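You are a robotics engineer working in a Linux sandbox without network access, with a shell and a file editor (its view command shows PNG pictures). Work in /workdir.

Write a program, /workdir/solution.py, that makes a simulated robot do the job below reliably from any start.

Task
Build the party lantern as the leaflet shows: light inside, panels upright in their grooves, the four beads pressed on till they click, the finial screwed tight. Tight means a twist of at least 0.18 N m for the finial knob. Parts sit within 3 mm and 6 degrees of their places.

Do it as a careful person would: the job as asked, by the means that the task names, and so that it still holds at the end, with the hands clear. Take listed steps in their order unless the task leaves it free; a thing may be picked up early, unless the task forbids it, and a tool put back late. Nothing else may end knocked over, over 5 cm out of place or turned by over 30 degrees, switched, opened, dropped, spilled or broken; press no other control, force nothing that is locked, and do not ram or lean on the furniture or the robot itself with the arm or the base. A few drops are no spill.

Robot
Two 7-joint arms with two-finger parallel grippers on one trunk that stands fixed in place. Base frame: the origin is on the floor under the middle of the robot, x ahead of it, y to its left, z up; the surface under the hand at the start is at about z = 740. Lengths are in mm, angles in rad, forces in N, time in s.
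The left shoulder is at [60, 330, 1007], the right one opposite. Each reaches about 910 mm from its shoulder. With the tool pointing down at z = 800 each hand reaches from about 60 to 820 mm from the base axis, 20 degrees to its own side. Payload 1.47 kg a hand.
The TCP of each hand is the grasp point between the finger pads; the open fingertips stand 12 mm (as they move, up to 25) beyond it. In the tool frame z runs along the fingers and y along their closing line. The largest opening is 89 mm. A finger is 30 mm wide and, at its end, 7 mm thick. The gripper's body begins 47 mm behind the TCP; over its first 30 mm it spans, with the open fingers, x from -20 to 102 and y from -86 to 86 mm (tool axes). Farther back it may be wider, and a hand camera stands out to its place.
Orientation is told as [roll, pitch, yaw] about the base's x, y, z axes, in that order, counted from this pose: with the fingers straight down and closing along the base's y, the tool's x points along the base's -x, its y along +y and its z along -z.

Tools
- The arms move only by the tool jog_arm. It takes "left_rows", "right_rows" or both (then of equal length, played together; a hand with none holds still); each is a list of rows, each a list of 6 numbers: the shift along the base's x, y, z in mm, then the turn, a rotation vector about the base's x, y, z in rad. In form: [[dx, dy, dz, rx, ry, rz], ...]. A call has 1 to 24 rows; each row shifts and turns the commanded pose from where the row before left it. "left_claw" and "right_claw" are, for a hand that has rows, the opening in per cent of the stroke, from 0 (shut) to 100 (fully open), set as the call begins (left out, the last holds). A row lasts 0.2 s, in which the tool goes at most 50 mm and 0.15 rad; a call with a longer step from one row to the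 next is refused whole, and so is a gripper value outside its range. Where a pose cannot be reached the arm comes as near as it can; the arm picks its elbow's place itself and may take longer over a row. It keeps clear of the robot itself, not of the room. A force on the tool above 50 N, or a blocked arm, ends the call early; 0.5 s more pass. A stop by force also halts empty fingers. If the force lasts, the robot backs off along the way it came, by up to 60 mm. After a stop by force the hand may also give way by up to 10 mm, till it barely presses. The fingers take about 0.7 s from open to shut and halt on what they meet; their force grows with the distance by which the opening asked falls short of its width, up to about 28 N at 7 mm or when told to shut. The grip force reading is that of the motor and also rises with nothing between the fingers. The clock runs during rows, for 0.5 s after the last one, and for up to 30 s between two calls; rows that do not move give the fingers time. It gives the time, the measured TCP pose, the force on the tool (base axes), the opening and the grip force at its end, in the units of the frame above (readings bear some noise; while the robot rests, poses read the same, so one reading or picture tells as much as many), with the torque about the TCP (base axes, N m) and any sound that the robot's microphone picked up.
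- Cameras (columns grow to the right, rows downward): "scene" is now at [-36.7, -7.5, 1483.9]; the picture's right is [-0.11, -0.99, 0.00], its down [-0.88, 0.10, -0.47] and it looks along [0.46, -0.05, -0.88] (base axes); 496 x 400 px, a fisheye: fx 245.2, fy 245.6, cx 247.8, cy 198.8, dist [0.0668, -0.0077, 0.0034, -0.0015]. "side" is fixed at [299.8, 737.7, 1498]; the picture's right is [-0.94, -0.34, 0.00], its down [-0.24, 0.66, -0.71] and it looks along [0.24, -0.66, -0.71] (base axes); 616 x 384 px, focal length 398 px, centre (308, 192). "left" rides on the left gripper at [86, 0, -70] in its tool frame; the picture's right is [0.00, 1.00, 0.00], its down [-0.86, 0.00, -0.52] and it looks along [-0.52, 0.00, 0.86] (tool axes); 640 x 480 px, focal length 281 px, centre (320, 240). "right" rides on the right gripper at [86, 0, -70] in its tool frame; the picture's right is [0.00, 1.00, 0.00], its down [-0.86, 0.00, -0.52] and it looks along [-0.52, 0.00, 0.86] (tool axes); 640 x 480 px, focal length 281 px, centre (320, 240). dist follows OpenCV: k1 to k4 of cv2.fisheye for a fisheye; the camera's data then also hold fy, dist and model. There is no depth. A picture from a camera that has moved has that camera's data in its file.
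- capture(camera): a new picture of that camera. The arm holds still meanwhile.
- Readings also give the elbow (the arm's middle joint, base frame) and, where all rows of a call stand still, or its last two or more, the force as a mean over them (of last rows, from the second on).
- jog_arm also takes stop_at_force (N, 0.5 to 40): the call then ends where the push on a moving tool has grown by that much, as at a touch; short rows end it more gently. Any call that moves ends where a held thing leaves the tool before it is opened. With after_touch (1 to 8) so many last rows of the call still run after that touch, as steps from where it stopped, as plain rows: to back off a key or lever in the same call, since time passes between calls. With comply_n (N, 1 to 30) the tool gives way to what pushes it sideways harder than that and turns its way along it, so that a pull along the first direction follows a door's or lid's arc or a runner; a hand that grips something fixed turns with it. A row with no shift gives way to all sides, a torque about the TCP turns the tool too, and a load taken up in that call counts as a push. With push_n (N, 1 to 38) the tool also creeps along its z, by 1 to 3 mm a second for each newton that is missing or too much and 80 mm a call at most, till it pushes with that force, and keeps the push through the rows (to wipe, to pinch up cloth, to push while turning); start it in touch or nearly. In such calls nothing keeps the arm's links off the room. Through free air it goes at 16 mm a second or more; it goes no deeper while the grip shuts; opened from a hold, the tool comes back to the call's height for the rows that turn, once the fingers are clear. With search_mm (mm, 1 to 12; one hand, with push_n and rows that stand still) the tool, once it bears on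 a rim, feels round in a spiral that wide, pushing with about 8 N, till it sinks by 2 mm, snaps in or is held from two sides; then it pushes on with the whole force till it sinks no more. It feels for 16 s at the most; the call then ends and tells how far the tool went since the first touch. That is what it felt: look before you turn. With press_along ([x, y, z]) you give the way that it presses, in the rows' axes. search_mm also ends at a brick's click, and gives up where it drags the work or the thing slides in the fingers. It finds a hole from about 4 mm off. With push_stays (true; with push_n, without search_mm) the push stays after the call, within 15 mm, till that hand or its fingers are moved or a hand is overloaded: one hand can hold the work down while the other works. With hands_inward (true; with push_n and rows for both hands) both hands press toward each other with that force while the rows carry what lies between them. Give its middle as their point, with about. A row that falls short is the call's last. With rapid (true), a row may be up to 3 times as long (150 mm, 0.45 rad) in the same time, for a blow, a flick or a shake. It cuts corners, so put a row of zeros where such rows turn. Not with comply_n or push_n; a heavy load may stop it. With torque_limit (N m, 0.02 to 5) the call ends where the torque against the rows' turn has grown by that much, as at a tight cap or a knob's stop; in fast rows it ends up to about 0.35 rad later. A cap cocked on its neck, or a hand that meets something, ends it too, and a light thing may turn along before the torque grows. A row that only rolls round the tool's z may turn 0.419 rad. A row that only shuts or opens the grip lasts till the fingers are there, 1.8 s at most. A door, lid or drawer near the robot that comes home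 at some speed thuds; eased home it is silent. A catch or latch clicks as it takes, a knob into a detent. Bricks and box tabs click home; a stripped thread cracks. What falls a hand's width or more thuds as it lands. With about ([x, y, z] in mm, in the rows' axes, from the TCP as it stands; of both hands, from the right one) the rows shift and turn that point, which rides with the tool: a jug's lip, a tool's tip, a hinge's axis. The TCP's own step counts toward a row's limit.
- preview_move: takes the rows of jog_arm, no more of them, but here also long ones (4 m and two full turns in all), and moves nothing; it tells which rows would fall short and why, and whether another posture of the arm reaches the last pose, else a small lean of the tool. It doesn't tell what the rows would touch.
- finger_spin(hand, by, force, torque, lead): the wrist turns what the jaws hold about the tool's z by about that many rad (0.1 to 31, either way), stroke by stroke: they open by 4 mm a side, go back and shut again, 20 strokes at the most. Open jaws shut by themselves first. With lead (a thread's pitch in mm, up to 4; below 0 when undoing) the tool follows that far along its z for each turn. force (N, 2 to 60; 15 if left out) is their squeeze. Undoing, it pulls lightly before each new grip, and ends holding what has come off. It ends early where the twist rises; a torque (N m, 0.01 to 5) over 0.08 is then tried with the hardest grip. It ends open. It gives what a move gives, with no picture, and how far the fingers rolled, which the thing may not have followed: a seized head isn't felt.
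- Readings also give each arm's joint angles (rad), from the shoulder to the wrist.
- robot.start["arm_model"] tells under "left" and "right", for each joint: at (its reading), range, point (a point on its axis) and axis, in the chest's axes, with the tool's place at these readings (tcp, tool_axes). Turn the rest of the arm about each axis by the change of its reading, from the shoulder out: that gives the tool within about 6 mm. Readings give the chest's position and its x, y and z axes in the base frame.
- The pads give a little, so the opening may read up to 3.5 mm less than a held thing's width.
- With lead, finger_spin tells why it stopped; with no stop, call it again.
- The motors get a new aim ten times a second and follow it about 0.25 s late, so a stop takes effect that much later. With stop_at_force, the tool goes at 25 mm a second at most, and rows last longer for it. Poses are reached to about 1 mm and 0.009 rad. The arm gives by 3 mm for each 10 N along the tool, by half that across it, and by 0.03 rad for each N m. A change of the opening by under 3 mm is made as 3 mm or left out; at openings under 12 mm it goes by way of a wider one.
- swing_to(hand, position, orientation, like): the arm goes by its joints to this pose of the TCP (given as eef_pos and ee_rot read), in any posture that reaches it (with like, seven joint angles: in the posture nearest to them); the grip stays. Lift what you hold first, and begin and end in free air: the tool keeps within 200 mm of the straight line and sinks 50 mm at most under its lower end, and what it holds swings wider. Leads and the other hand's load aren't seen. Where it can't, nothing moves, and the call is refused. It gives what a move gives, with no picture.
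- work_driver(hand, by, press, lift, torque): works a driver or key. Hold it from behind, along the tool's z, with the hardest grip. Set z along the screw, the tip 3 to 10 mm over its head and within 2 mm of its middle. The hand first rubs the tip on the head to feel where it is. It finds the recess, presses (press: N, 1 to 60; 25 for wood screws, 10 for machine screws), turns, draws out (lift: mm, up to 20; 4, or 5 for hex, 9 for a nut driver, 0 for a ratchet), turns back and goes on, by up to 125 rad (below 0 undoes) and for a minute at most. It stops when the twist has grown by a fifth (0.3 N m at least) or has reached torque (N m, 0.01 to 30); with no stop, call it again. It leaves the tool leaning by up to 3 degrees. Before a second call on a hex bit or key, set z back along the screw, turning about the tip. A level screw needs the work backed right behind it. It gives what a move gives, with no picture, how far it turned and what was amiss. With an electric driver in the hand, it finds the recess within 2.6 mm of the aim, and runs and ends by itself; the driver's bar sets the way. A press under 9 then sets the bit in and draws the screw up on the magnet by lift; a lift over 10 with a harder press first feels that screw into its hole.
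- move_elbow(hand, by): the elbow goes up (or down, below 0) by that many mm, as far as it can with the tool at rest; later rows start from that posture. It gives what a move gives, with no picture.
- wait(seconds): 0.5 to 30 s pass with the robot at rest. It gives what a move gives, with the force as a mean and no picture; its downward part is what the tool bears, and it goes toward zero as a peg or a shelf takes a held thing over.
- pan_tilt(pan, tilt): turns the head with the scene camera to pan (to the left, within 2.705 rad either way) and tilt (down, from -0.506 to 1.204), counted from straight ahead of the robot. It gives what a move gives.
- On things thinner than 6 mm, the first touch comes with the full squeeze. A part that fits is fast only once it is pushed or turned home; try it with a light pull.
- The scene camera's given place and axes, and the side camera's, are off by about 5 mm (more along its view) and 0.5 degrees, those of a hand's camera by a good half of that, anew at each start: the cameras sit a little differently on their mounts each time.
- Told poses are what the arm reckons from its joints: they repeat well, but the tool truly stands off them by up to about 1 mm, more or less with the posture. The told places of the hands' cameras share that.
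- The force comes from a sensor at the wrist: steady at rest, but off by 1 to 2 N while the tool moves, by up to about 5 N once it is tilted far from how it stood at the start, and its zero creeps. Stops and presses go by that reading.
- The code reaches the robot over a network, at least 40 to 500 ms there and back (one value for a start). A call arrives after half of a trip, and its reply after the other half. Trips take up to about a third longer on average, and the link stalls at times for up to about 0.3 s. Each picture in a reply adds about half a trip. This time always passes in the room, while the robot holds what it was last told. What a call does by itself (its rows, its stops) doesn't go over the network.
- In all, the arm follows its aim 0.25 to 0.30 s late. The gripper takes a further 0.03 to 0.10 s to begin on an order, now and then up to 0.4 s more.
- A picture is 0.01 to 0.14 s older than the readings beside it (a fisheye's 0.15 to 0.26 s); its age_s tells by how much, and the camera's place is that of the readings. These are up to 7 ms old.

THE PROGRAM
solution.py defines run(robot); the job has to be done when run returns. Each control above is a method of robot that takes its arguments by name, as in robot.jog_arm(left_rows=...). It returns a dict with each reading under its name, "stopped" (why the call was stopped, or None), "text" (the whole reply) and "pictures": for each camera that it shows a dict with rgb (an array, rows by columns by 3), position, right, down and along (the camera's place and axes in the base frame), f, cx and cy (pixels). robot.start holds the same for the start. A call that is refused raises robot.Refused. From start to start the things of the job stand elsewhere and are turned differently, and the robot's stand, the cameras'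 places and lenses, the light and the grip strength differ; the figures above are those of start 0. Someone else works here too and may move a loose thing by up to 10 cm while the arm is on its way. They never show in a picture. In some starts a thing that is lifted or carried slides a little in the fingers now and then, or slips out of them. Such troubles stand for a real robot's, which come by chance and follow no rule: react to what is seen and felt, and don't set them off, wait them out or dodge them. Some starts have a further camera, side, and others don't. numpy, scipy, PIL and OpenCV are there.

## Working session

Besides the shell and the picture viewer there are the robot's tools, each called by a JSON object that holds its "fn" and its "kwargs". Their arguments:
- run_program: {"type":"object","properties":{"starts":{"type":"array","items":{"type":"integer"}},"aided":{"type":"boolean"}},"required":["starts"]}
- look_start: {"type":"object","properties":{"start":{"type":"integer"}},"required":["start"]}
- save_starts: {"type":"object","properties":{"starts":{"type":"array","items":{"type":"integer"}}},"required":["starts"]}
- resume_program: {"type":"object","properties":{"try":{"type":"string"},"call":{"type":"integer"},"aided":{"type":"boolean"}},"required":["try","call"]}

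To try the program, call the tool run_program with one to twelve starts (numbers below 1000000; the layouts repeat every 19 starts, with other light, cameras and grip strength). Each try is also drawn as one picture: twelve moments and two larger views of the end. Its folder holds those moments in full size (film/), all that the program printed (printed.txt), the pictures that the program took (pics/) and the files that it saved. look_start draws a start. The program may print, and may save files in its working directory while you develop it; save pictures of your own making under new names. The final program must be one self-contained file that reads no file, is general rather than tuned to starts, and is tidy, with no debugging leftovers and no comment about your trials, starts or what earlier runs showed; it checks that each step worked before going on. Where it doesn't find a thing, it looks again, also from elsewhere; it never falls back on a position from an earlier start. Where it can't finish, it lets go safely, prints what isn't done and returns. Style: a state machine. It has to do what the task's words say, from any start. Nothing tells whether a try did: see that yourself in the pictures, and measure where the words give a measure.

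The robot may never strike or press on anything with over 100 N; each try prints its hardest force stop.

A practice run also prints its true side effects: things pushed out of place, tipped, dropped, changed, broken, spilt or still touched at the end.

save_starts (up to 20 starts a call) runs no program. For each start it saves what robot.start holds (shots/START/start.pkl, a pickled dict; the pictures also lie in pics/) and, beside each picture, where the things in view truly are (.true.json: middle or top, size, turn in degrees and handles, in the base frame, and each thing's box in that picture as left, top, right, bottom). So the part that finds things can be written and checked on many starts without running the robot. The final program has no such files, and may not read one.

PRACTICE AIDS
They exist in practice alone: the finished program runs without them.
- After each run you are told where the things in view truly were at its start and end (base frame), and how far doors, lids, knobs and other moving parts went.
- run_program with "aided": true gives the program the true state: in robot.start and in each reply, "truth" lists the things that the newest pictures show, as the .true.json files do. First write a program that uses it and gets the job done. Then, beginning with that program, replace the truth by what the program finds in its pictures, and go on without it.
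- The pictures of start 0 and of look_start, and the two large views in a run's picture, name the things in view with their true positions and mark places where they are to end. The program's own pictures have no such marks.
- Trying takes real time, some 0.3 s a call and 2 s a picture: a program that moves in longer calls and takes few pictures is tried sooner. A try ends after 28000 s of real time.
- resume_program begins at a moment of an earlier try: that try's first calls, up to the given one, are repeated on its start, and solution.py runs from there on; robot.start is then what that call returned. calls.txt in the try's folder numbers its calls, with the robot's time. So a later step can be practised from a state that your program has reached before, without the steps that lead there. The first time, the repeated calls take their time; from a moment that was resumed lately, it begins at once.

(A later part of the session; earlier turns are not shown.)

```bash
cd /workdir; for r in 017_start24 022_start5; do grep -B1 " no$" runs/$r/log.txt | head -4 | cut -c1-300; done; grep -n -B12 "at 63 N\|at 57 N" runs/023_start0/log.txt | grep -E "jog_arm|found|==|candidate|TRUTH" | sed 's/TEXT.*//; s/ j7 [-0-9.,]*//; s/jog_arm //' | cut -c1-200
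```

```text
40 preview_move left_rows=[-77.3 -880.7 -245.1 0.122 -0.347 -1.4]x9 -> left hand would fall short: row 7, 8, 9 (row 7: the arm would meet the other arm; short by 164.0 mm and 0.0 rad; no clear posture reaches the last pose from here; it does with the tool turned by [-0.471, 0.14, -0.175] rad about t
     plan light left 10.17 lean 0.00 0.90 (223.0,-380.0,779.6 y74.4 t20.2) (364.9,-4.8,801.7 y89.8 t0.1) no
41 preview_move left_rows=[-79.2 -880.4 -245.8 0.076 -0.348 -1.1]x9 -> left hand would fall short: row 7, 8, 9 (row 7: the arm would meet the other arm; short by 181.0 mm and 0.0 rad; no clear posture reaches the last pose from here; it does with the tool turned by [-0.349, 0.367, -0.122] rad about 
     plan light left 10.17 lean 0.00 0.90 (221.1,-379.7,778.9 y89.4 t20.2) (364.9,-4.8,801.7 y89.8 t0.1) no
31 preview_move left_rows=[-86.4 -883.2 -249.2 0.27 -0.348 -2.2]x10 -> left hand would fall short: row 7, 8, 9, 10 (row 7: the arm would meet the other arm; short by 128.0 mm and 0.0 rad; no clear posture reaches the last pose from here; it does with the tool turned by [-0.209, 0.122, -0.07] rad abo
     plan light left 10.95 lean 0.00 0.90 (213.6,-382.6,775.4 y150.5 t20.2) (432.2,-49.8,801.2 y180.0 t0.0) no
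32 preview_move left_rows=[-85.4 -888.7 -252.7 0.027 -0.204 -1.5]x10 -> left hand would fall short: row 8, 9 (row 8: the arm would meet the other arm; short by 28.0 mm and 0.0 rad; another posture of the arm reaches the last pose)
     plan light left 11.26 lean 10.00 0.90 (214.7,-388.0,777.0 y-164.9 t10.8) (434.8,-51.3,802.4 y-165.0 t10.0) no
921-     candidate large roof (529.1,194.3,769.0 y75.0 t0.0) (517.4,199.8,769.0 y95.0 t0.0) 0.46 44 0.62
922-     candidate large roof (549.1,202.3,769.0 y30.0 t0.0) (528.1,187.2,797.7 y44.1 t23.7) 0.47 78 0.21
923-418 left_rows=[16.7 22.6 0 0 0 1.6]x14 left_claw=100.00 -> t753.2 [559.6 145.1 1046.6] [-0.007 0 -3.0] F[-0.4 0.5 -0.4] T[-0.1 -0.08 0] o88.7 
925-     candidate large roof (533.1,182.3,769.0 y60.0 t0.0) (533.3,185.8,769.0 y55.5 t0.0) 0.21 146 0.53
926-     candidate large roof (461.1,162.3,749.0 y45.0 t0.0) (459.9,161.0,749.0 y45.9 t0.0) 0.25 170 0.35
927-     candidate large roof (473.1,190.3,769.0 y37.5 t0.0) (471.7,189.3,749.0 y30.6 t0.0) 0.25 150 0.15
928-     candidate large roof (469.1,158.3,769.0 y15.0 t0.0) (468.5,157.1,749.0 y20.1 t0.0) 0.37 135 0.30
929-     candidate large roof (521.1,174.3,769.0 y7.5 t0.0) (521.7,175.8,769.0 y19.3 t0.0) 0.22 150 0.23
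930-     candidate large roof (533.1,182.3,769.0 y60.0 t0.0) (532.9,182.9,769.0 y65.0 t0.0) 0.19 148 0.50
931-     candidate large roof (461.1,162.3,749.0 y45.0 t0.0) (466.1,166.1,749.0 y52.1 t0.0) 0.29 136 0.20
932-     candidate large roof (473.1,190.3,769.0 y37.5 t0.0) (482.1,195.2,769.0 y41.3 t0.0) 0.25 195 0.28
933:420 left_rows=[-26.2 -51.6 -117.9 0 -0 -0.131]x6 left_claw=100.00 -> t763.0 [535.9 95.4 975.0] [-0.039 0.016 -3.1] F[-1.2 1.5 5.3] T[0.22 0.02 0.02] o89.6 STOP stopped in row 6 (left hand): the fo
935-== recover call 420 clock 763 real 3877 cpu 91 large roof 3 tries 3
936:421 left_rows=[0 0 24.9 0 0 0]x1 -> t764.0 [536.4 96.0 1000.6] [-0.028 0.018 -3.1] F[0.1 0.8 -0.2] T[-0.12 -0.03 0] o88.7 
937-== choose call 421 clock 764 real 3887 cpu 91 large roof 3 tries 3
938-== search call 421 clock 764 real 3887 cpu 91 large roof 3 tries 3
939:422 left_rows=[23.2 50.0 46.9 -0.041 0.012 0.099]x5 left_claw=100.00 -> t765.8 [559.1 145.8 1047.4] [0.012 0.002 -3.0] F[-0.2 1.0 -0.3] T[-0.16 -0.06 0] o88.7 
941-     TRUTH top frame [541.0, 142.0, 877.0] y2.0 t0.0 | large roof [531.0, 132.0, 940.0] y114.0 t43.0
942-     candidate large roof (485.1,142.3,769.0 y7.5 t0.0) (486.9,141.1,769.0 y11.8 t0.0) 0.48 33 0.47
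943-     candidate large roof (485.1,126.3,769.0 y75.0 t0.0) (488.0,124.7,769.0 y75.1 t0.0) 0.31 35 0.27
944-     candidate large roof (485.1,166.3,769.0 y0.0 t0.0) (482.4,163.2,769.0 y11.2 t0.0) 0.40 64 0.62
945-     candidate large roof (469.1,146.3,769.0 y37.5 t0.0) (469.2,151.7,749.0 y37.4 t0.0) 0.30 50 0.43
946-     candidate large roof (497.1,58.3,749.0 y15.0 t0.0) (500.8,61.6,769.0 y17.0 t0.0) 0.46 139 0.47
947-     candidate large roof (485.1,142.3,769.0 y7.5 t0.0) (489.3,129.3,769.0 y11.7 t0.0) 0.47 38 0.08
948-     candidate large roof (485.1,126.3,769.0 y75.0 t0.0) (495.1,112.6,769.0 y94.7 t0.0) 0.58 30 -0.06
949-     candidate large roof (485.1,166.3,769.0 y0.0 t0.0) (483.9,155.6,769.0 y10.4 t0.0) 0.50 44 0.62
950:424 left_rows=[-16.9 -22.2 0 -0 0 -1.6]x14 left_claw=100.00 -> t774.5 [542.3 123.1 1047.3] [0.009 0.004 1.7] F[-0.4 0.7 -0.3] T[-0.12 -0.07 0] o88.7 
952-     candidate large roof (465.1,158.3,749.0 y67.5 t0.0) (466.7,159.4,749.0 y72.7 t0.0) 0.28 137 0.42
953-     candidate large roof (465.1,170.3,769.0 y7.5 t0.0) (475.5,165.8,749.0 y10.2 t0.0) 0.35 117 0.36
954-     candidate large roof (461.1,174.3,749.0 y0.0 t0.0) (470.5,170.3,749.0 y-0.7 t0.0) 0.36 150 0.40
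955-     candidate large roof (529.1,190.3,769.0 y22.5 t0.0) (532.9,190.8,769.0 y19.5 t0.0) 0.16 137 0.50
956-     candidate large roof (545.1,186.3,769.0 y52.5 t0.0) (537.4,188.9,769.0 y53.3 t0.0) 0.16 152 0.35
957-     candidate large roof (465.1,158.3,749.0 y67.5 t0.0) (475.5,165.8,749.0 y99.3 t0.0) 0.36 112 0.36
958-     candidate large roof (465.1,170.3,769.0 y7.5 t0.0) (475.4,165.9,749.0 y9.5 t0.0) 0.36 117 0.36
959-     candidate large roof (461.1,174.3,749.0 y0.0 t0.0) (447.5,173.9,749.0 y6.3 t0.0) 0.33 273 0.36
960:426 left_rows=[-4.2 -59.9 -102.9 0 0 -0.06]x6 left_claw=100.00 -> t785.1 [530.2 50.7 994.0] [0.038 0.025 1.6] F[-0.9 0 1.3] T[-0.04 -0.11 0] o89.3 STOP stopped in row 6 (left hand): the force on t
962-== recover call 426 clock 785 real 3960 cpu 104 large roof 3 tries 4
963:427 left_rows=[0 0 6.0 0 0 0]x1 -> t786.1 [531.2 51.3 999.9] [0.023 0.026 1.6] F[-0.2 0.6 -0.3] T[-0.1 -0.05 0.01] o88.7 
964-== choose call 427 clock 786 real 3974 cpu 104 large roof 3 tries 4
965-== search call 427 clock 786 real 3974 cpu 104 large roof 3 tries 4
966:428 left_rows=[13.3 72.6 46.9 0.029 -0.035 0.148]x5 left_claw=100.00 -> t788.0 [544.5 124.4 1047.7] [-0.016 0.007 1.8] F[-0.3 0.4 -0.3] T[-0.08 -0.07 0.01] o88.7 
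968-     TRUTH lantern post [483.0, 194.0, 816.0] y3.0 t0.0 | blossom panel [538.0, 197.0, 819.0] y-177.0 t0.0 | blossom panel [596.0, 146.0, 819.0] y-87.0 t0.0 | top frame [541.0, 143.0, 877.0] y3.0 
969-     candidate large roof (521.1,174.3,769.0 y0.0 t0.0) (520.5,178.4,769.0 y-20.8 t0.0) 0.57 33 0.22
970-     candidate large roof (517.1,190.3,769.0 y0.0 t0.0) (518.9,195.8,769.0 y-8.8 t0.0) 0.38 34 0.43
971-     candidate large roof (533.1,182.3,769.0 y37.5 t0.0) (529.6,181.0,769.0 y12.7 t0.0) 0.48 22 0.57
972-     candidate large roof (533.1,202.3,769.0 y75.0 t0.0) (533.0,202.0,769.0 y69.6 t0.0) 0.34 46 0.62
973-     candidate large roof (557.1,202.3,769.0 y15.0 t0.0) (556.6,202.3,769.0 y9.5 t0.0) 0.41 61 0.62
974-     candidate large roof (521.1,174.3,769.0 y0.0 t0.0) (532.2,178.0,769.0 y-0.2 t0.0) 0.41 32 0.57
975-     candidate large roof (517.1,190.3,769.0 y0.0 t0.0) (536.2,186.6,787.1 y-9.9 t27.8) 0.37 57 0.58
976-     candidate large roof (533.1,182.3,769.0 y37.5 t0.0) (528.4,194.4,769.0 y6.0 t0.0) 0.48 32 0.57
977:430 left_rows=[15.3 23.5 0 0 -0 1.6]x14 left_claw=100.00 -> t795.8 [560.9 147.2 1047.9] [-0.014 0.002 -2.9] F[-0.4 0.6 -0.5] T[-0.1 -0.08 0] o88.7 
979-     candidate large roof (533.1,174.3,769.0 y0.0 t0.0) (527.3,176.8,769.0 y-11.2 t0.0) 0.16 153 0.37
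980-     candidate large roof (465.1,154.3,749.0 y67.5 t0.0) (462.9,151.4,749.0 y66.3 t0.0) 0.29 149 0.45
981-     candidate large roof (517.1,174.3,769.0 y0.0 t0.0) (520.5,175.1,769.0 y-12.5 t0.0) 0.23 154 0.40
982-     candidate large roof (465.1,162.3,769.0 y15.0 t0.0) (467.5,163.5,749.0 y15.4 t0.0) 0.32 136 0.37
983-     candidate large roof (501.1,174.3,769.0 y0.0 t0.0) (500.8,177.8,769.0 y4.9 t0.0) 0.24 155 0.25
984-     candidate large roof (533.1,174.3,769.0 y0.0 t0.0) (524.0,185.7,769.0 y18.1 t0.0) 0.24 133 0.32
985-     candidate large roof (465.1,154.3,749.0 y67.5 t0.0) (469.5,140.3,769.0 y59.4 t0.0) 0.29 207 0.35
986-     candidate large roof (517.1,174.3,769.0 y0.0 t0.0) (503.6,183.1,769.0 y3.8 t0.0) 0.28 156 0.32
987:432 left_rows=[-3.8 -93.9 -117.9 -0 -0 -0.178]x7 left_claw=100.00 -> t806.9 [556.0 52.6 929.7] [-0.015 0 -3.1] F[-0.2 -2.1 2.1] T[0.08 -0.09 0.02] o88.7 
989-     TRUTH lantern post [483.0, 195.0, 816.0] y3.0 t0.0 | top frame [540.0, 143.0, 877.0] y3.0 t0.0 | large roof [524.0, 131.0, 940.0] y77.0 t41.0
990-     candidate large roof (512.2,131.4,883.0 y0.0 t0.0) (512.5,132.0,883.0 y-0.1 t0.0) 0.36 134 0.60
991-     candidate large roof (512.2,111.4,883.0 y37.5 t0.0) (512.3,111.4,883.0 y39.3 t0.0) 0.19 146 0.44
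992-     candidate large roof (496.2,115.4,883.0 y15.0 t0.0) (497.2,116.0,883.0 y15.0 t0.0) 0.24 113 0.67
993-     candidate large roof (528.2,127.4,883.0 y0.0 t0.0) (529.9,127.5,883.0 y-3.5 t0.0) 0.29 132 0.40
994-     candidate large roof (380.2,103.4,749.0 y0.0 t0.0) (377.7,106.9,749.0 y-10.6 t0.0) 0.39 129 0.55
995-     candidate large roof (512.2,131.4,883.0 y0.0 t0.0) (514.8,127.5,905.4 y-10.6 t11.6) 0.41 46 0.08
996-     candidate large roof (512.2,111.4,883.0 y37.5 t0.0) (487.9,134.7,883.0 y50.9 t0.0) 0.55 113 0.20
997-     candidate large roof (496.2,115.4,883.0 y15.0 t0.0) (500.2,135.6,917.9 y1.6 t11.4) 0.36 29 0.16
998:434 left_rows=[-25.6 -27.6 0 -0 -0 -1.6]x17 left_claw=100.00 -> t814.8 [530.8 26.1 929.6] [-0.012 0.007 1.6] F[-0.3 0.6 -0.2] T[-0.11 -0.06 0.01] o88.7 
1000-     TRUTH large roof [527.0, 131.0, 940.0] y79.0 t41.0
1001-     candidate large roof (512.2,131.4,883.0 y0.0 t0.0) (513.2,132.4,883.0 y-1.1 t0.0) 0.27 202 0.61
1002-     candidate large roof (528.2,127.4,883.0 y75.0 t0.0) (529.0,125.8,883.0 y72.2 t0.0) 0.22 218 0.47
1003-     candidate large roof (512.2,111.4,883.0 y37.5 t0.0) (512.3,111.4,883.0 y39.3 t0.0) 0.14 216 0.37
1004-     candidate large roof (472.2,127.4,883.0 y82.5 t0.0) (472.8,132.9,883.0 y78.3 t0.0) 0.37 146 0.32
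1005-     candidate large roof (524.2,223.4,883.0 y7.5 t0.0) (525.8,223.3,883.0 y10.3 t0.0) 0.14 40 -0.07
1006-     candidate large roof (512.2,131.4,883.0 y0.0 t0.0) (514.8,127.5,905.4 y-10.6 t11.6) 0.41 46 0.08
1007-     candidate large roof (528.2,127.4,883.0 y75.0 t0.0) (491.6,126.4,899.7 y72.1 t40.8) 0.64 169 0.73
1008-     candidate large roof (512.2,111.4,883.0 y37.5 t0.0) (521.9,97.2,907.2 y45.3 t17.5) 0.31 64 0.10
1009-     found large roof (491.6,126.4,899.7 y72.1 t40.8) 0.64
1010-== choose call 435 clock 815 real 4113 cpu 127 large roof 3 tries 4
1011-== inspect call 435 clock 815 real 4113 cpu 127 large roof 3 tries 4
1012:436 left_rows=[-3.2 94.9 102.4 0 -0 0.172]x8 left_claw=100.00 -> t824.0 [526.7 121.1 1031.5] [-0.01 0.004 1.8] F[-0.1 0.2 -0.6] T[-0.05 -0.03 0] o88.7 
1014:438 left_rows=[-1.5 12.1 -30.0 0 -0 1.6]x15 left_claw=100.00 -> t828.2 [525.4 132.9 1001.2] [-0.016 0.002 -2.9] F[-0.7 0.4 -0.4] T[-0.08 -0.13 0] o88.7 
1016-     candidate large roof (507.1,132.5,883.0 y75.0 t0.0) (509.2,131.8,883.0 y75.7 t0.0) 0.21 529 0.45
1017-     candidate large roof (519.1,124.5,769.0 y75.0 t0.0) (514.7,122.4,769.0 y82.8 t0.0) 0.14 232 0.32
1018-     candidate large roof (491.6,126.4,899.7 y72.1 t40.8) (492.5,124.6,898.8 y73.5 t40.7) 0.82 481 0.83
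1020-== choose call 439 clock 828 real 4145 cpu 128 large roof 3 tries 4
1024-== approach call 441 clock 828 real 4148 cpu 128 large roof 3 tries 4
1025:442 left_rows=[17.6 3.0 37.8 -0.313 0.484 -0.467]x9 left_claw=56.18 -> t832.2 [543.1 135.1 1039.6] [0.321 -0.454 2.8] F[-0.2 0.7 0.7] T[-0.08 -0.09 0.06] o49.7 
1028-== reach call 443 clock 832 real 4157 cpu 128 large roof 3 tries 5
1029:444 left_rows=[-0.401 -0.044 -0.01 -0 0 0.003]x1 -> t833.5 [543.0 135.2 1039.8] [0.32 -0.454 2.8] F[-0.1 0.9 0.9] T[-0.11 -0.11 0.07] o49.7 
1030:445 left_rows=[0 0 -75.9 0 0 0]x5 stop_at_force=6 -> t837.7 [543.0 135.9 963.6] [0.32 -0.454 2.8] F[-0.1 0.9 0.2] T[-0.12 -0.05 0.07] o49.7 
1033-== grasp call 446 clock 838 real 4170 cpu 128 large roof 3 tries 5
1034:447 left_rows=[0 0 0 0 0 0]x1 left_claw=0.00 -> t839.2 [542.9 135.4 964.1] [0.32 -0.452 2.8] F[-0.3 -0.4 0.9] T[-0.13 -0.11 0.06] o36.0 
1035:448 left_rows=[0 0 28.0 0 0 0]x2 stop_at_force=12 -> t841.1 [543.2 135.3 991.6] [0.317 -0.452 2.8] F[-0.4 0.8 -1.6] T[-0.1 -0.13 0.08] o36.0 
1036:449 left_rows=[-0.091 -0.052 47.8 -0.001 0 -0.003]x1 -> t842.2 [542.9 135.4 1039.5] [0.323 -0.45 2.8] F[-0.2 0.2 -1.5] T[-0.04 -0.11 0.04] o36.0 
1038-     TRUTH large roof [527.0, 131.0, 1016.0] y79.0 t41.0
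1040-== carry call 450 clock 842 real 4204 cpu 128 large roof 3 tries 5
1041:451 left_rows=[-4.8 8.1 -27.2 0.252 -0.675 0.306]x9 -> t845.1 [538.0 143.3 1012.3] [-0.01 0.174 -3.1] F[-0.7 0.1 -2.2] T[-0.03 -0.12 0.01] o36.0 
1042:452 left_rows=[0 0 -16.0 0 -0 0]x1 stop_at_force=6 -> t846.5 [537.8 144.3 995.8] [-0.01 0.174 -3.1] F[-0.8 1.1 -2.5] T[-0.18 -0.15 -0.03] o36.0 
1043-== line_up call 452 clock 846 real 4217 cpu 128 large roof 3 tries 5
1045-     TRUTH large roof [541.0, 145.0, 967.0] y92.0 t1.0
1049:454 left_rows=[0 -0.68 -0.014 -0.01 0 0]x1 -> t847.9 [537.9 143.1 996.6] [0 0.182 -3.1] F[-0.3 0.6 -2.4] T[-0.1 -0.07 -0.01] o36.0 
1051-== seat call 454 clock 848 real 4224 cpu 128 large roof 3 tries 5
1052:455 left_rows=[0 0 -39.2 0 0 0]x9 stop_at_force=6 -> t851.2 [538.3 143.1 959.3] [-0.005 0.182 -3.1] F[-1.0 0.7 2.8] T[0.06 -0.07 0.01] o36.0 
1054-== release call 455 clock 851 real 4240 cpu 128 large roof 3 tries 5
1055:456 left_rows=[0 0 0 0 0 0]x1 left_claw=56.18 -> t853.2 [538.3 143.1 959.3] [-0.007 0.182 -3.1] F[-0.8 0.9 -0.6] T[-0.16 -0.15 -0.02] o49.7 
1056:457 left_rows=[0 0 55.0 0 0 0]x2 -> t854.4 [538.0 144.3 1012.3] [-0.005 0.18 -3.1] F[-0.2 0.7 -0.8] T[-0.1 -0.09 -0.02] o49.7 
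1057-== check call 457 clock 854 real 4260 cpu 128 large roof 3 tries 5
1059-     TRUTH large roof [542.0, 144.0, 930.0] y93.0 t0.0
1062-== tick_off call 458 clock 854 real 4262 cpu 129 large roof 3 tries 5
1063-== choose call 458 clock 854 real 4262 cpu 129 small roof 2 tries 0
1064-== inspect call 458 clock 854 real 4262 cpu 129 small roof 2 tries 0
1065:459 left_rows=[-238.4 355.5 77.6 -0.073 0.175 1.0]x15 -> t858.9 [298.9 498.5 1089.7] [-0.01 0.005 -2.1] F[-0.3 0.6 -0.5] T[-0.11 -0.07 0] o49.7 
1067:461 right_rows=[359.2 247.7 -251.4 0.003 -0.004 0.759]x18 right_claw=100.00 -> t867.5 [660.1 -252.6 839.4] [-0.001 0.003 -2.2] F[0 0 0.2] T[0.01 -0.02 -0.01] o88.7 
1069:463 right_rows=[-3.7 20.3 0 0 -0 -1.6]x14 right_claw=100.00 -> t871.5 [655.6 -231.0 838.7] [0.004 0.004 2.5] F[-0.1 0 -0.2] T[0.01 -0.01 -0.02] o88.7 
1071-     candidate small roof (664.1,-240.4,740.0 y7.5 t0.0) (667.8,-237.8,748.6 y3.8 t11.7) 0.93 398 0.93
1072-     candidate small roof (668.1,-228.4,749.0 y15.0 t0.0) (667.0,-231.4,749.0 y10.3 t0.0) 0.28 397 0.70
1073-     candidate small roof (668.1,-237.8,747.9 y4.0 t11.6) (667.8,-237.8,748.6 y3.8 t11.7) 0.93 398 0.93
1075-== choose call 464 clock 872 real 4304 cpu 130 small roof 2 tries 0
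1079-== approach call 466 clock 872 real 4307 cpu 130 small roof 2 tries 0
< truncated lines 131-268 >
...] F[-0.1 1.3 -0.2] T[-0.2 -0.03 0] o88.4 
1255:530 left_rows=[-5.6 -27.4 -0 0 0 -1.6]x14 left_claw=100.00 -> t1026.9 [615.1 320.5 912.6] [-0.002 0.003 2.1] F[-0.1 1.1 0] T[-0.18 -0.02 0] o88.4 
1257:532 left_rows=[-2.4 194.5 0 -0 0 0.362]x13 left_claw=100.00 -> t1030.8 [612.8 514.7 912.4] [0.002 0.002 2.5] F[0 0.7 -0.1] T[-0.12 -0.01 0] o88.4 
1259:534 left_rows=[-4.4 27.6 1.8 -0 -0 1.6]x14 left_claw=100.00 -> t1034.7 [609.3 542.2 914.1] [0.005 0.003 -2.2] F[-0.3 0.6 -0.2] T[-0.1 -0.06 0] o88.4 
1261:536 left_rows=[-243.0 -7.8 0 0 -0 0.188]x14 left_claw=100.00 -> t1038.7 [365.2 533.8 914.1] [-0.002 0.002 -2.0] F[-0.3 0.8 -1.0] T[-0.13 -0.05 -0.01] o88.4 
1263:538 left_rows=[9.4 -26.4 0 -0 0 -1.6]x14 left_claw=100.00 -> t1042.6 [374.9 508.2 913.9] [0.001 0.002 2.7] F[-0.4 0.5 -0.1] T[-0.1 -0.07 -0.01] o88.4 
1265:540 left_rows=[0.738 -197.3 0 0 0 -0.53]x13 left_claw=100.00 -> t1046.3 [375.9 310.8 914.4] [0.007 0 2.1] F[0.1 0.9 -0.2] T[-0.13 0 -0.01] o88.4 
1267:542 left_rows=[5.1 27.7 0 -0 0 1.6]x14 left_claw=100.00 -> t1050.3 [380.5 338.3 914.4] [0.004 -0.002 -2.5] F[-0.1 0.7 -0.2] T[-0.12 -0.03 -0.01] o88.4 
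1269:544 left_rows=[11.3 -200.2 0 0 0 -0.581]x13 left_claw=100.00 -> t1054.3 [392.0 138.2 913.8] [0 0.002 -3.1] F[0.2 0.9 -0.1] T[-0.15 0.01 -0.01] o88.4 
1271-     candidate small roof (510.6,148.9,920.5 y0.0 t0.0) (514.7,149.9,920.5 y-0.5 t0.0) 0.20 48 0.44
1272-     candidate small roof (514.6,168.9,920.5 y15.0 t0.0) (515.4,168.2,920.5 y14.6 t0.0) 0.26 44 0.62
1273-     candidate small roof (514.6,132.9,920.5 y15.0 t0.0) (516.5,132.8,920.5 y12.9 t0.0) 0.30 45 0.62
1274-     candidate small roof (522.6,104.9,920.5 y22.5 t0.0) (522.5,100.3,920.5 y13.8 t0.0) 0.35 28 0.28
1275-     candidate small roof (522.6,120.9,920.5 y0.0 t0.0) (522.6,121.9,920.5 y0.7 t0.0) 0.50 38 0.56
1276-     candidate small roof (510.6,148.9,920.5 y0.0 t0.0) (514.8,150.7,912.9 y1.3 t15.1) 0.86 36 0.51
1277-     candidate small roof (514.6,168.9,920.5 y15.0 t0.0) (515.0,166.3,909.8 y2.4 t2.5) 0.87 42 0.42
1278-     candidate small roof (514.6,132.9,920.5 y15.0 t0.0) (515.7,133.6,912.9 y2.1 t12.7) 0.86 36 0.39
1279:546 left_rows=[-19.3 -20.3 0 0 0 -1.6]x14 left_claw=100.00 -> t1060.3 [373.1 116.9 914.3] [-0.002 0.004 1.6] F[-0.5 0.5 0.2] T[-0.07 -0.08 0] o88.4 
1281-     candidate small roof (518.6,108.9,920.5 y30.0 t0.0) (518.6,108.0,920.5 y26.8 t0.0) 0.32 66 0.54
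1282-     candidate small roof (510.6,144.9,920.5 y0.0 t0.0) (512.7,144.5,920.5 y-1.6 t0.0) 0.26 67 0.38
1283-     candidate small roof (514.6,128.9,920.5 y75.0 t0.0) (515.6,131.0,920.5 y77.4 t0.0) 0.29 68 0.71
1284-     candidate small roof (522.6,-55.1,749.0 y30.0 t0.0) (523.1,-55.5,749.0 y25.0 t0.0) 0.12 18 0.53
1285-     candidate small roof (514.6,184.9,920.5 y75.0 t0.0) (514.7,184.3,920.5 y73.8 t0.0) 0.20 41 0.56
1286-     candidate small roof (518.6,108.9,920.5 y30.0 t0.0) (517.5,109.1,915.3 y2.8 t9.2) 0.86 66 0.63
1287-     candidate small roof (510.6,144.9,920.5 y0.0 t0.0) (515.7,145.1,916.3 y2.6 t10.6) 0.89 59 0.50
1288-     candidate small roof (514.6,128.9,920.5 y75.0 t0.0) (516.7,129.0,910.5 y92.7 t2.3) 0.90 67 0.51
1289:548 left_rows=[2.2 -189.1 0 0 -0 -0.281]x13 left_claw=100.00 -> t1066.7 [374.7 -72.3 913.6] [0.004 0 1.3] F[-0.1 0.7 -0.3] T[-0.11 -0.03 0] o88.4 
1291-     candidate small roof (562.1,-184.9,749.0 y60.0 t0.0) (565.1,-189.7,749.0 y66.6 t0.0) 0.96 125 0.82
1292-     candidate small roof (570.1,-196.9,749.0 y60.0 t0.0) (570.3,-191.9,749.0 y66.6 t0.0) 0.72 111 0.81
1293-     candidate small roof (578.1,-184.9,749.0 y22.5 t0.0) (576.9,-185.0,749.0 y25.3 t0.0) 0.25 101 0.41
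1294-     candidate small roof (546.1,-180.9,749.0 y82.5 t0.0) (544.6,-180.8,749.0 y66.6 t0.0) 0.44 170 0.36
1295-     candidate small roof (574.1,-212.9,749.0 y15.0 t0.0) (574.2,-212.0,749.0 y15.2 t0.0) 0.39 69 0.48
1296-     found small roof (565.1,-189.7,749.0 y66.6 t0.0) 0.96
1297-== choose call 549 clock 1067 real 4867 cpu 186 small roof 2 tries 7
1298-== inspect call 549 clock 1067 real 4867 cpu 186 small roof 2 tries 7
1299:550 left_rows=[-76.7 571.4 176.0 -0 0 1.5]x21 -> t1072.4 [297.8 500.6 1089.6] [0 0.003 2.8] F[0.2 0.1 0.2] T[-0.04 0.01 -0.01] o88.4 
1301:552 right_rows=[251.2 317.5 -251.6 0.002 0.005 0.883]x17 right_claw=100.00 -> t1077.7 [551.0 -182.2 838.6] [0.004 -0.007 2.6] F[-0.2 0.4 0] T[-0.06 -0.05 -0.01] o88.4 
1303:554 right_rows=[5.3 -19.9 -0 0 0 1.6]x14 right_claw=100.00 -> t1081.6 [556.3 -201.7 838.6] [0.003 -0.009 -2.1] F[-0.4 0.4 -0.3] T[-0.05 -0.07 -0.01] o88.4 
1305-     candidate small roof (565.1,-189.7,749.0 y82.5 t0.0) (566.9,-190.0,749.0 y66.7 t0.0) 0.93 419 0.91
1306-     candidate small roof (573.1,-177.7,749.0 y30.0 t0.0) (572.8,-180.0,749.0 y30.6 t0.0) 0.08 396 0.61
1307-     candidate small roof (565.1,-189.7,749.0 y66.6 t0.0) (566.9,-190.0,749.0 y66.7 t0.0) 0.93 418 0.91
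1309-== choose call 555 clock 1082 real 4899 cpu 187 small roof 2 tries 7
1313-== approach call 557 clock 1082 real 4901 cpu 187 small roof 2 tries 7
1314:558 right_rows=[7.7 9.3 -5.9 0.156 -0.078 0.112]x4 right_claw=40.45 -> t1084.4 [564.0 -192.0 832.6] [0 0.169 -2.0] F[0 0.4 -0.3] T[-0.05 0 0] o36.0 
1317-== reach call 559 clock 1084 real 4906 cpu 187 small roof 2 tries 8
1318:560 right_rows=[0.032 -0.117 -0 0 -0 -0.002]x1 -> t1085.7 [564.1 -192.1 832.7] [0.002 0.168 -2.0] F[0 0.6 -0.4] T[-0.07 -0.01 0] o36.0 
1319:561 right_rows=[0 0 -45.0 0 0 0]x4 stop_at_force=6 -> t1088.7 [563.9 -192.5 787.9] [0.002 0.169 -2.0] F[-0.2 0.4 -0.4] T[-0.04 -0.04 0] o36.0 
1322-== grasp call 562 clock 1089 real 4914 cpu 187 small roof 2 tries 8
1323:563 right_rows=[0 0 0 0 0 0]x1 right_claw=0.00 -> t1090.2 [563.9 -192.6 788.2] [0.002 0.169 -2.0] F[-0.8 0.2 0.9] T[-0.01 -0.02 0.02] o22.0 
1324:564 right_rows=[0 0 28.0 0 0 0]x2 stop_at_force=12 -> t1092.1 [564.4 -192.8 816.3] [0.002 0.168 -2.0] F[-0.1 0 -0.7] T[0.01 -0.03 0] o22.0 
1325:565 right_rows=[0.268 -0.068 17.0 -0 -0 -0]x1 -> t1093.0 [563.8 -192.9 832.7] [0 0.168 -2.0] F[-0.3 0.1 -0.8] T[-0.01 -0.05 0] o22.0 
1327-     TRUTH small roof [564.0, -189.0, 806.0] y-113.0 t0.0
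1329-== carry call 566 clock 1093 real 4937 cpu 187 small roof 2 tries 8
1330:567 right_rows=[-23.0 333.6 215.5 -0.002 0.002 0.456]x16 -> t1097.3 [540.8 141.7 1048.1] [0.003 0.167 -1.5] F[0 0.2 -1.0] T[-0.01 -0.01 0] o22.0 
1331:568 right_rows=[0 0 -16.0 -0 0 0]x1 stop_at_force=6 -> t1098.7 [540.6 140.4 1032.2] [0.003 0.167 -1.5] F[-0.1 0.3 -1.0] T[-0.01 -0.02 0] o22.0 
1332-== line_up call 568 clock 1099 real 4956 cpu 187 small roof 2 tries 8
1334-     TRUTH small roof [539.0, 144.0, 1006.0] y-87.0 t0.0
1338:570 right_rows=[2.2 0 0 -0 -0 -0]x1 -> t1100.1 [542.9 141.5 1032.4] [0.003 0.167 -1.5] F[-0.3 0.4 -0.9] T[-0.04 -0.06 -0.01] o22.0 
1339:571 right_rows=[0 -0.962 0 -0 -0 -0]x1 -> t1101.1 [542.3 140.1 1032.3] [0.003 0.167 -1.5] F[-0.3 0.1 -0.9] T[0 -0.05 0] o22.0 
1341-== seat call 571 clock 1101 real 4965 cpu 187 small roof 2 tries 8
1342:572 right_rows=[0 0 -44.5 0 0 0]x19 stop_at_force=6 -> t1105.8 [543.2 140.3 990.3] [0.003 0.169 -1.5] F[0.1 0 2.8] T[-0.07 0.05 0.02] o22.0 
1344-== release call 572 clock 1106 real 5003 cpu 187 small roof 2 tries 8
1345:573 right_rows=[0 0 0 0 0 0]x1 right_claw=40.45 -> t1106.9 [543.2 140.5 987.3] [0.003 0.169 -1.5] F[-0.2 0 -0.2] T[-0.01 -0.01 0.01] o36.4 
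1346:574 right_rows=[0 0 55.0 0 0 0]x2 -> t1108.3 [543.1 140.0 1042.7] [0.005 0.169 -1.5] F[-0.2 0.3 -0.5] T[-0.03 -0.04 0] o36.4 
1347-== check call 574 clock 1108 real 5031 cpu 188 small roof 2 tries 8
1349-     TRUTH small roof [542.0, 144.0, 964.0] y-87.0 t0.0
1352-== tick_off call 575 clock 1108 real 5033 cpu 188 small roof 2 tries 8
1353-== choose call 575 clock 1108 real 5033 cpu 188 finial 1 tries 0
1354-== inspect call 575 clock 1108 real 5033 cpu 188 finial 1 tries 0
1355:576 right_rows=[-51.9 -326.1 -203.4 -0.176 0.021 -0.378]x15 right_claw=100.00 -> t1112.6 [490.6 -185.5 838.7] [0 -0.004 -1.9] F[-0.5 0.2 -0.7] T[-0.02 -0.08 0] o88.7 
1357:578 right_rows=[-8.9 18.5 0 -0 -0 -1.6]x14 right_claw=100.00 -> t1116.5 [481.6 -167.2 839.0] [-0.002 -0.005 2.8] F[-0.3 0.2 -0.5] T[-0.02 -0.06 0] o88.7 
1359-     candidate finial (496.1,-172.9,749.0 y0.0 t0.0) (510.9,-164.6,761.9 y-149.4 t90.0) 0.82 172 0.92
1360-     candidate finial (515.0,-160.9,761.9 y-150.0 t90.0) (510.9,-164.6,761.9 y-149.4 t90.0) 0.82 172 0.92
1361-     candidate finial (511.2,-164.1,761.9 y-149.7 t90.0) (510.9,-164.6,761.9 y-149.4 t90.0) 0.82 172 0.92
1363-== choose call 579 clock 1116 real 5055 cpu 191 finial 1 tries 0
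1367-== approach call 581 clock 1116 real 5084 cpu 198 finial 1 tries 0
1368:582 right_rows=[11.3 -6.7 -14.9 0.075 -0.563 0.836]x11 right_claw=44.72 -> t1130.2 [494.0 -173.5 824.7] [0 0.516 -2.6] F[-0.3 0.1 -0.9] T[0.05 -0.09 0.01] o40.3 
1371-== reach call 583 clock 1130 real 5092 cpu 198 finial 1 tries 1
1372:584 right_rows=[0.716 0.312 -0 0 -0 -0.008]x1 -> t1131.5 [493.9 -173.1 824.4] [0.002 0.515 -2.6] F[0.1 0.1 -0.7] T[0.04 -0.03 0.03] o40.3 
1373:585 right_rows=[0 0 -45.0 0 0 0]x4 stop_at_force=6 -> t1134.4 [494.2 -173.3 779.5] [0.002 0.515 -2.6] F[-0.3 -0.2 -0.5] T[0.06 -0.07 0.03] o40.3 
1376-== grasp call 586 clock 1134 real 5103 cpu 198 finial 1 tries 1
1377:587 right_rows=[0 0 0 0 0 0]x1 right_claw=0.00 -> t1135.9 [494.1 -173.2 779.6] [0.002 0.515 -2.6] F[-0.2 -0.1 -0.5] T[0.06 -0.05 0.04] o25.6 
1378:588 right_rows=[0 0 28.0 0 0 0]x2 stop_at_force=12 -> t1138.0 [494.0 -173.7 806.9] [0 0.517 -2.6] F[-0.3 -0.2 -0.8] T[0.08 -0.07 0.04] o25.6 
1379:589 right_rows=[-0.228 -0.149 17.0 0 -0 0.015]x1 -> t1139.1 [494.6 -173.3 824.5] [0.002 0.517 -2.6] F[0 0 -0.7] T[0.06 -0.04 0.03] o25.6 
1382-== carry call 590 clock 1139 real 5128 cpu 198 finial 1 tries 1
1383:591 right_rows=[41.4 38.2 9.9 0.004 1.2 -0.854]x15 -> t1143.3 [535.9 -135.4 834.5] [0.003 -0.58 2.6] F[0.2 0.5 -0.8] T[-0.05 0.04 0.03] o25.6 
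1384:592 right_rows=[0 0 -16.0 -0 0 0]x1 stop_at_force=6 -> t1144.7 [536.1 -135.2 818.6] [0.002 -0.58 2.6] F[0 0.8 -0.8] T[-0.08 0.02 0.06] o25.6 
1385-== set_down call 592 clock 1145 real 5159 cpu 198 finial 1 tries 1
1388:594 right_rows=[0.019 -0.011 -0.048 -0 0 0]x1 -> t1146.1 [535.8 -135.2 818.5] [0.002 -0.58 2.6] F[-0.1 0.7 -0.9] T[-0.07 0.02 0.05] o25.6 
1389:595 right_rows=[0 0 -40.0 0 0 0]x4 stop_at_force=4 -> t1148.9 [535.9 -135.0 778.7] [0.002 -0.58 2.6] F[-0.3 0.5 -0.4] T[-0.04 -0.02 0.02] o25.6 
1390:596 right_rows=[0 0 0 0 0 0]x1 right_claw=44.72 -> t1150.1 [536.0 -135.3 777.9] [0.002 -0.58 2.6] F[-0.3 0.1 -0.1] T[-0.02 -0.01 0.01] o40.0 
1391:597 right_rows=[0 0 55.0 0 0 0]x2 -> t1152.0 [536.0 -135.2 833.0] [0.002 -0.58 2.6] F[-0.2 0.5 -0.5] T[-0.05 -0.02 0.02] o40.0 
1392-== choose call 597 clock 1152 real 5220 cpu 198 finial 1 tries 1
1393-== inspect call 597 clock 1152 real 5220 cpu 198 finial 1 tries 1
1394:598 right_rows=[-25.8 13.4 6.1 -0.244 -0.526 0.193]x8 right_claw=100.00 -> t1154.6 [509.9 -121.1 838.3] [0 -0.002 2.8] F[-0.3 -0.1 -0.5] T[0.01 -0.05 -0.01] o88.7 
1396:600 right_rows=[9.3 -20.3 0 0 -0 1.6]x14 right_claw=100.00 -> t1159.3 [519.2 -142.3 839.6] [0.005 -0.002 -1.9] F[-0.3 0.2 -0.3] T[-0.03 -0.07 -0.01] o88.7 
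1398-     candidate finial (535.6,-131.6,749.0 y0.0 t0.0) (537.1,-131.7,751.0 y-2.9 t0.8) 0.77 148 0.95
1399-     candidate finial (550.6,-115.6,761.9 y-150.0 t90.0) (537.1,-131.7,751.0 y-2.6 t0.7) 0.75 148 0.95
1400-     candidate finial (523.6,-127.6,749.0 y150.0 t0.0) (537.2,-131.7,751.0 y-3.1 t0.7) 0.76 149 0.95
1402-== choose call 601 clock 1159 real 5246 cpu 201 finial 1 tries 1
1403:602 right_rows=[-219.2 -358.6 251.0 -0 0 -1.0]x19 -> t1167.2 [300.3 -501.1 1090.1] [0 -0.004 -2.9] F[-0.1 0.3 -0.3] T[-0.04 -0.03 0] o88.7 
1408-== approach call 605 clock 1168 real 5269 cpu 201 finial 1 tries 1
1409:606 left_rows=[236.4 -631.5 -260.2 -0.013 0.01 -1.3]x24 left_claw=44.72 -> t1175.0 [537.1 -130.5 831.1] [0.014 0.007 1.5] F[0 0.7 0.3] T[-0.12 -0.02 0] o39.6 
1412-== reach call 607 clock 1175 real 5289 cpu 201 finial 1 tries 2
1413:608 left_rows=[-1.3 -0.837 0 0 0 -0]x1 -> t1177.2 [534.5 -131.1 829.9] [0.014 0.007 1.5] F[-0.2 0.3 0.1] T[-0.07 -0.04 0] o39.6 
1414:609 left_rows=[0 0 -52.3 0 0 0]x5 stop_at_force=6 -> t1180.4 [534.8 -131.1 776.9] [0.014 0.007 1.5] F[-0.1 0.5 0.4] T[-0.09 -0.02 0.01] o39.6 
1417-== grasp call 610 clock 1180 real 5305 cpu 201 finial 1 tries 2
1418:611 left_rows=[0 0 0 0 0 0]x1 left_claw=0.00 -> t1182.1 [534.9 -131.2 777.1] [0.014 0.007 1.5] F[0 0.5 0.4] T[-0.11 0 0] o25.9 
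1419:612 left_rows=[0 0 28.0 0 0 0]x2 stop_at_force=12 -> t1184.0 [534.9 -131.8 806.0] [0.014 0.009 1.5] F[0 0.8 -0.1] T[-0.13 -0.01 0] o25.9 
1420:613 left_rows=[-0.076 -0.075 24.3 0 -0 -0]x1 -> t1185.1 [534.6 -131.6 829.2] [0.014 0.007 1.5] F[-0.1 0.5 0.1] T[-0.1 -0.03 0] o25.9 
1423-== carry call 614 clock 1185 real 5339 cpu 201 finial 1 tries 2
1424:615 left_rows=[7.7 276.4 205.8 0.01 -0.01 0.097]x14 -> t1189.1 [541.7 145.0 1035.5] [0.002 -0.005 1.6] F[0 0.5 0.5] T[-0.09 -0.02 0] o25.9 
1425:616 left_rows=[-0 0 -16.0 0 -0 -0]x1 stop_at_force=6 -> t1190.5 [542.2 144.9 1019.4] [0.002 -0.005 1.6] F[-0.2 0.4 0.2] T[-0.08 -0.04 -0.01] o25.9 
1426-== line_up call 616 clock 1190 real 5362 cpu 201 finial 1 tries 2
1431:618 left_rows=[-0.004 -0.739 0 -0 0 0.009]x1 -> t1192.0 [542.0 144.4 1019.6] [0.002 -0.003 1.6] F[0.1 0.7 0.5] T[-0.13 -0.01 0] o25.9 
1433-== seat call 618 clock 1192 real 5370 cpu 202 finial 1 tries 2
1434:619 left_rows=[0 0 -17.8 0 0 0]x9 stop_at_force=6 -> t1194.3 [541.8 144.0 1011.2] [0.003 -0.005 1.6] F[-0.1 0.5 0.4] T[-0.1 0.02 -0.01] o25.9 STOP stopped in row 8 (left hand): the force on the t
1436-== screw call 619 clock 1194 real 5395 cpu 202 finial 1 tries 2
1443-== tighten call 622 clock 1353 real 6941 cpu 203 finial 1 tries 2
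1444:623 left_rows=[0 0 0 0 0 0]x1 left_claw=0.00 -> t1353.9 [539.9 142.3 1005.1] [-0.002 -0.01 2.6] F[0.1 0.6 0.4] T[-0.12 0.02 0] o25.9 
1445:624 left_rows=[0 0 0 0 0 -0.432]x24 torque_limit=0.25 push_n=4 press_along=[0, 0, -1] -> t1356.4 [540.3 142.2 1005.1] [0 -0.005 2.5] F[-0.2 0.6 0.2] T[-0.17 -0.01 0.02] o25.9 STOP stopped in row 
1446-== release call 624 clock 1356 real 6980 cpu 203 finial 1 tries 2
1447:625 left_rows=[0 0 0 0 0 0]x1 left_claw=44.72 -> t1357.6 [540.3 142.2 1005.1] [0 -0.005 2.5] F[0.3 1.1 0.3] T[-0.19 0.03 0] o40.0 
1448:626 left_rows=[0 0 55.0 0 0 0]x2 -> t1358.8 [540.0 142.7 1059.5] [0 -0.007 2.5] F[-0.4 0.6 0] T[-0.11 -0.06 -0.01] o40.0 
1449-== check call 626 clock 1359 real 6993 cpu 203 finial 1 tries 2
1451-     TRUTH blossom panel [543.0, 88.0, 819.0] y2.0 t0.0 | large roof [541.0, 142.0, 930.0] y91.0 t0.0 | small roof [541.0, 143.0, 964.0] y-89.0 t0.0
1454-== tick_off call 627 clock 1359 real 6995 cpu 203 finial 1 tries 2
1455-== choose call 627 clock 1359 real 6995 cpu 203  0 tries 0
1456-== give_up call 627 clock 1359 real 6995 cpu 203  0 tries 0
1457-== finish call 627 clock 1359 real 6995 cpu 203  0 tries 0
1458:628 left_rows=[-241.3 357.6 29.8 -0.001 -0.005 0.988]x14 -> t1362.8 [299.2 500.4 1090.0] [0.002 0.002 -2.8] F[0.1 0.6 0.3] T[-0.11 0.01 0] o40.0 
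```

```bash
cd /workdir && wc -l src/*.py && ls runs | tail -15 && cat ed.py build.py
```

```text
   117 src/a_head.py
   140 src/b_shape.py
   296 src/c_parts.py
   366 src/d_picture.py
   214 src/e_arm.py
   320 src/f_scene.py
   334 src/g_plan.py
   631 src/h_build.py
    77 src/z_dev.py
  2495 total
022_start5
022_start6
022_start7
023_start0
023_start1
023_start10
023_start11
023_start12
023_start14
023_start15
023_start16
023_start17
023_start2
023_start8
023_start9
def sub(f,a,b):
    f='/workdir/src/'+f.replace('.py','')+'.py'; s=open(f).read(); assert s.count(a)==1,(f,a,s.count(a)); open(f,'w').write(s.replace(a,b))
def between(f,a,z,b):
    """replaces from a up to (not including) z"""
    f='/workdir/src/'+f.replace('.py','')+'.py'; s=open(f).read(); assert s.count(a)==1,(f,a,s.count(a)); i=s.index(a); j=s.index(z,i+1) if z else len(s); open(f,'w').write(s[:i]+b+s[j:])
"""build.py [final] [--stop EXPR] [--resume RUN CALL [STATE]] [--patch CODE]"""
import glob,sys,argparse,pickle,base64
a=argparse.ArgumentParser(); a.add_argument('final',nargs='?'); a.add_argument('--stop',default='False'); a.add_argument('--resume',nargs='+'); a.add_argument('--patch',default='pass'); a.add_argument('--extra'); a=a.parse_args()
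s=''.join(open(f).read() for f in sorted(glob.glob('/workdir/src/[a-y]_*.py')))
if a.final: s=''.join(l for l in s.splitlines(True) if not l.rstrip().endswith('#dev'))
else:
    s+=open('/workdir/src/z_dev.py').read()+f'def STOP(b): return {a.stop}\ndef PATCH(b):\n    {a.patch}\n'
    if a.resume:
        R=[]
        for item in a.resume:
            run,call,*name=item.split(':'); S=pickle.load(open(f'/workdir/runs/{run}/states.pkl','rb')); k=[k for k in S if k[0]==int(call) and (not name or k[1]==name[0])][0]; print(run,k)
            R.append((k[0],base64.b64encode(S[k])))
        s+=f'RESUME={R!r}\n'
    else: s+='RESUME=None\n'
    if a.extra: s+=open(a.extra).read()
compile(s,'solution.py','exec'); open('/workdir/solution.py','w').write(s); print(len(s.splitlines()),'lines')
```

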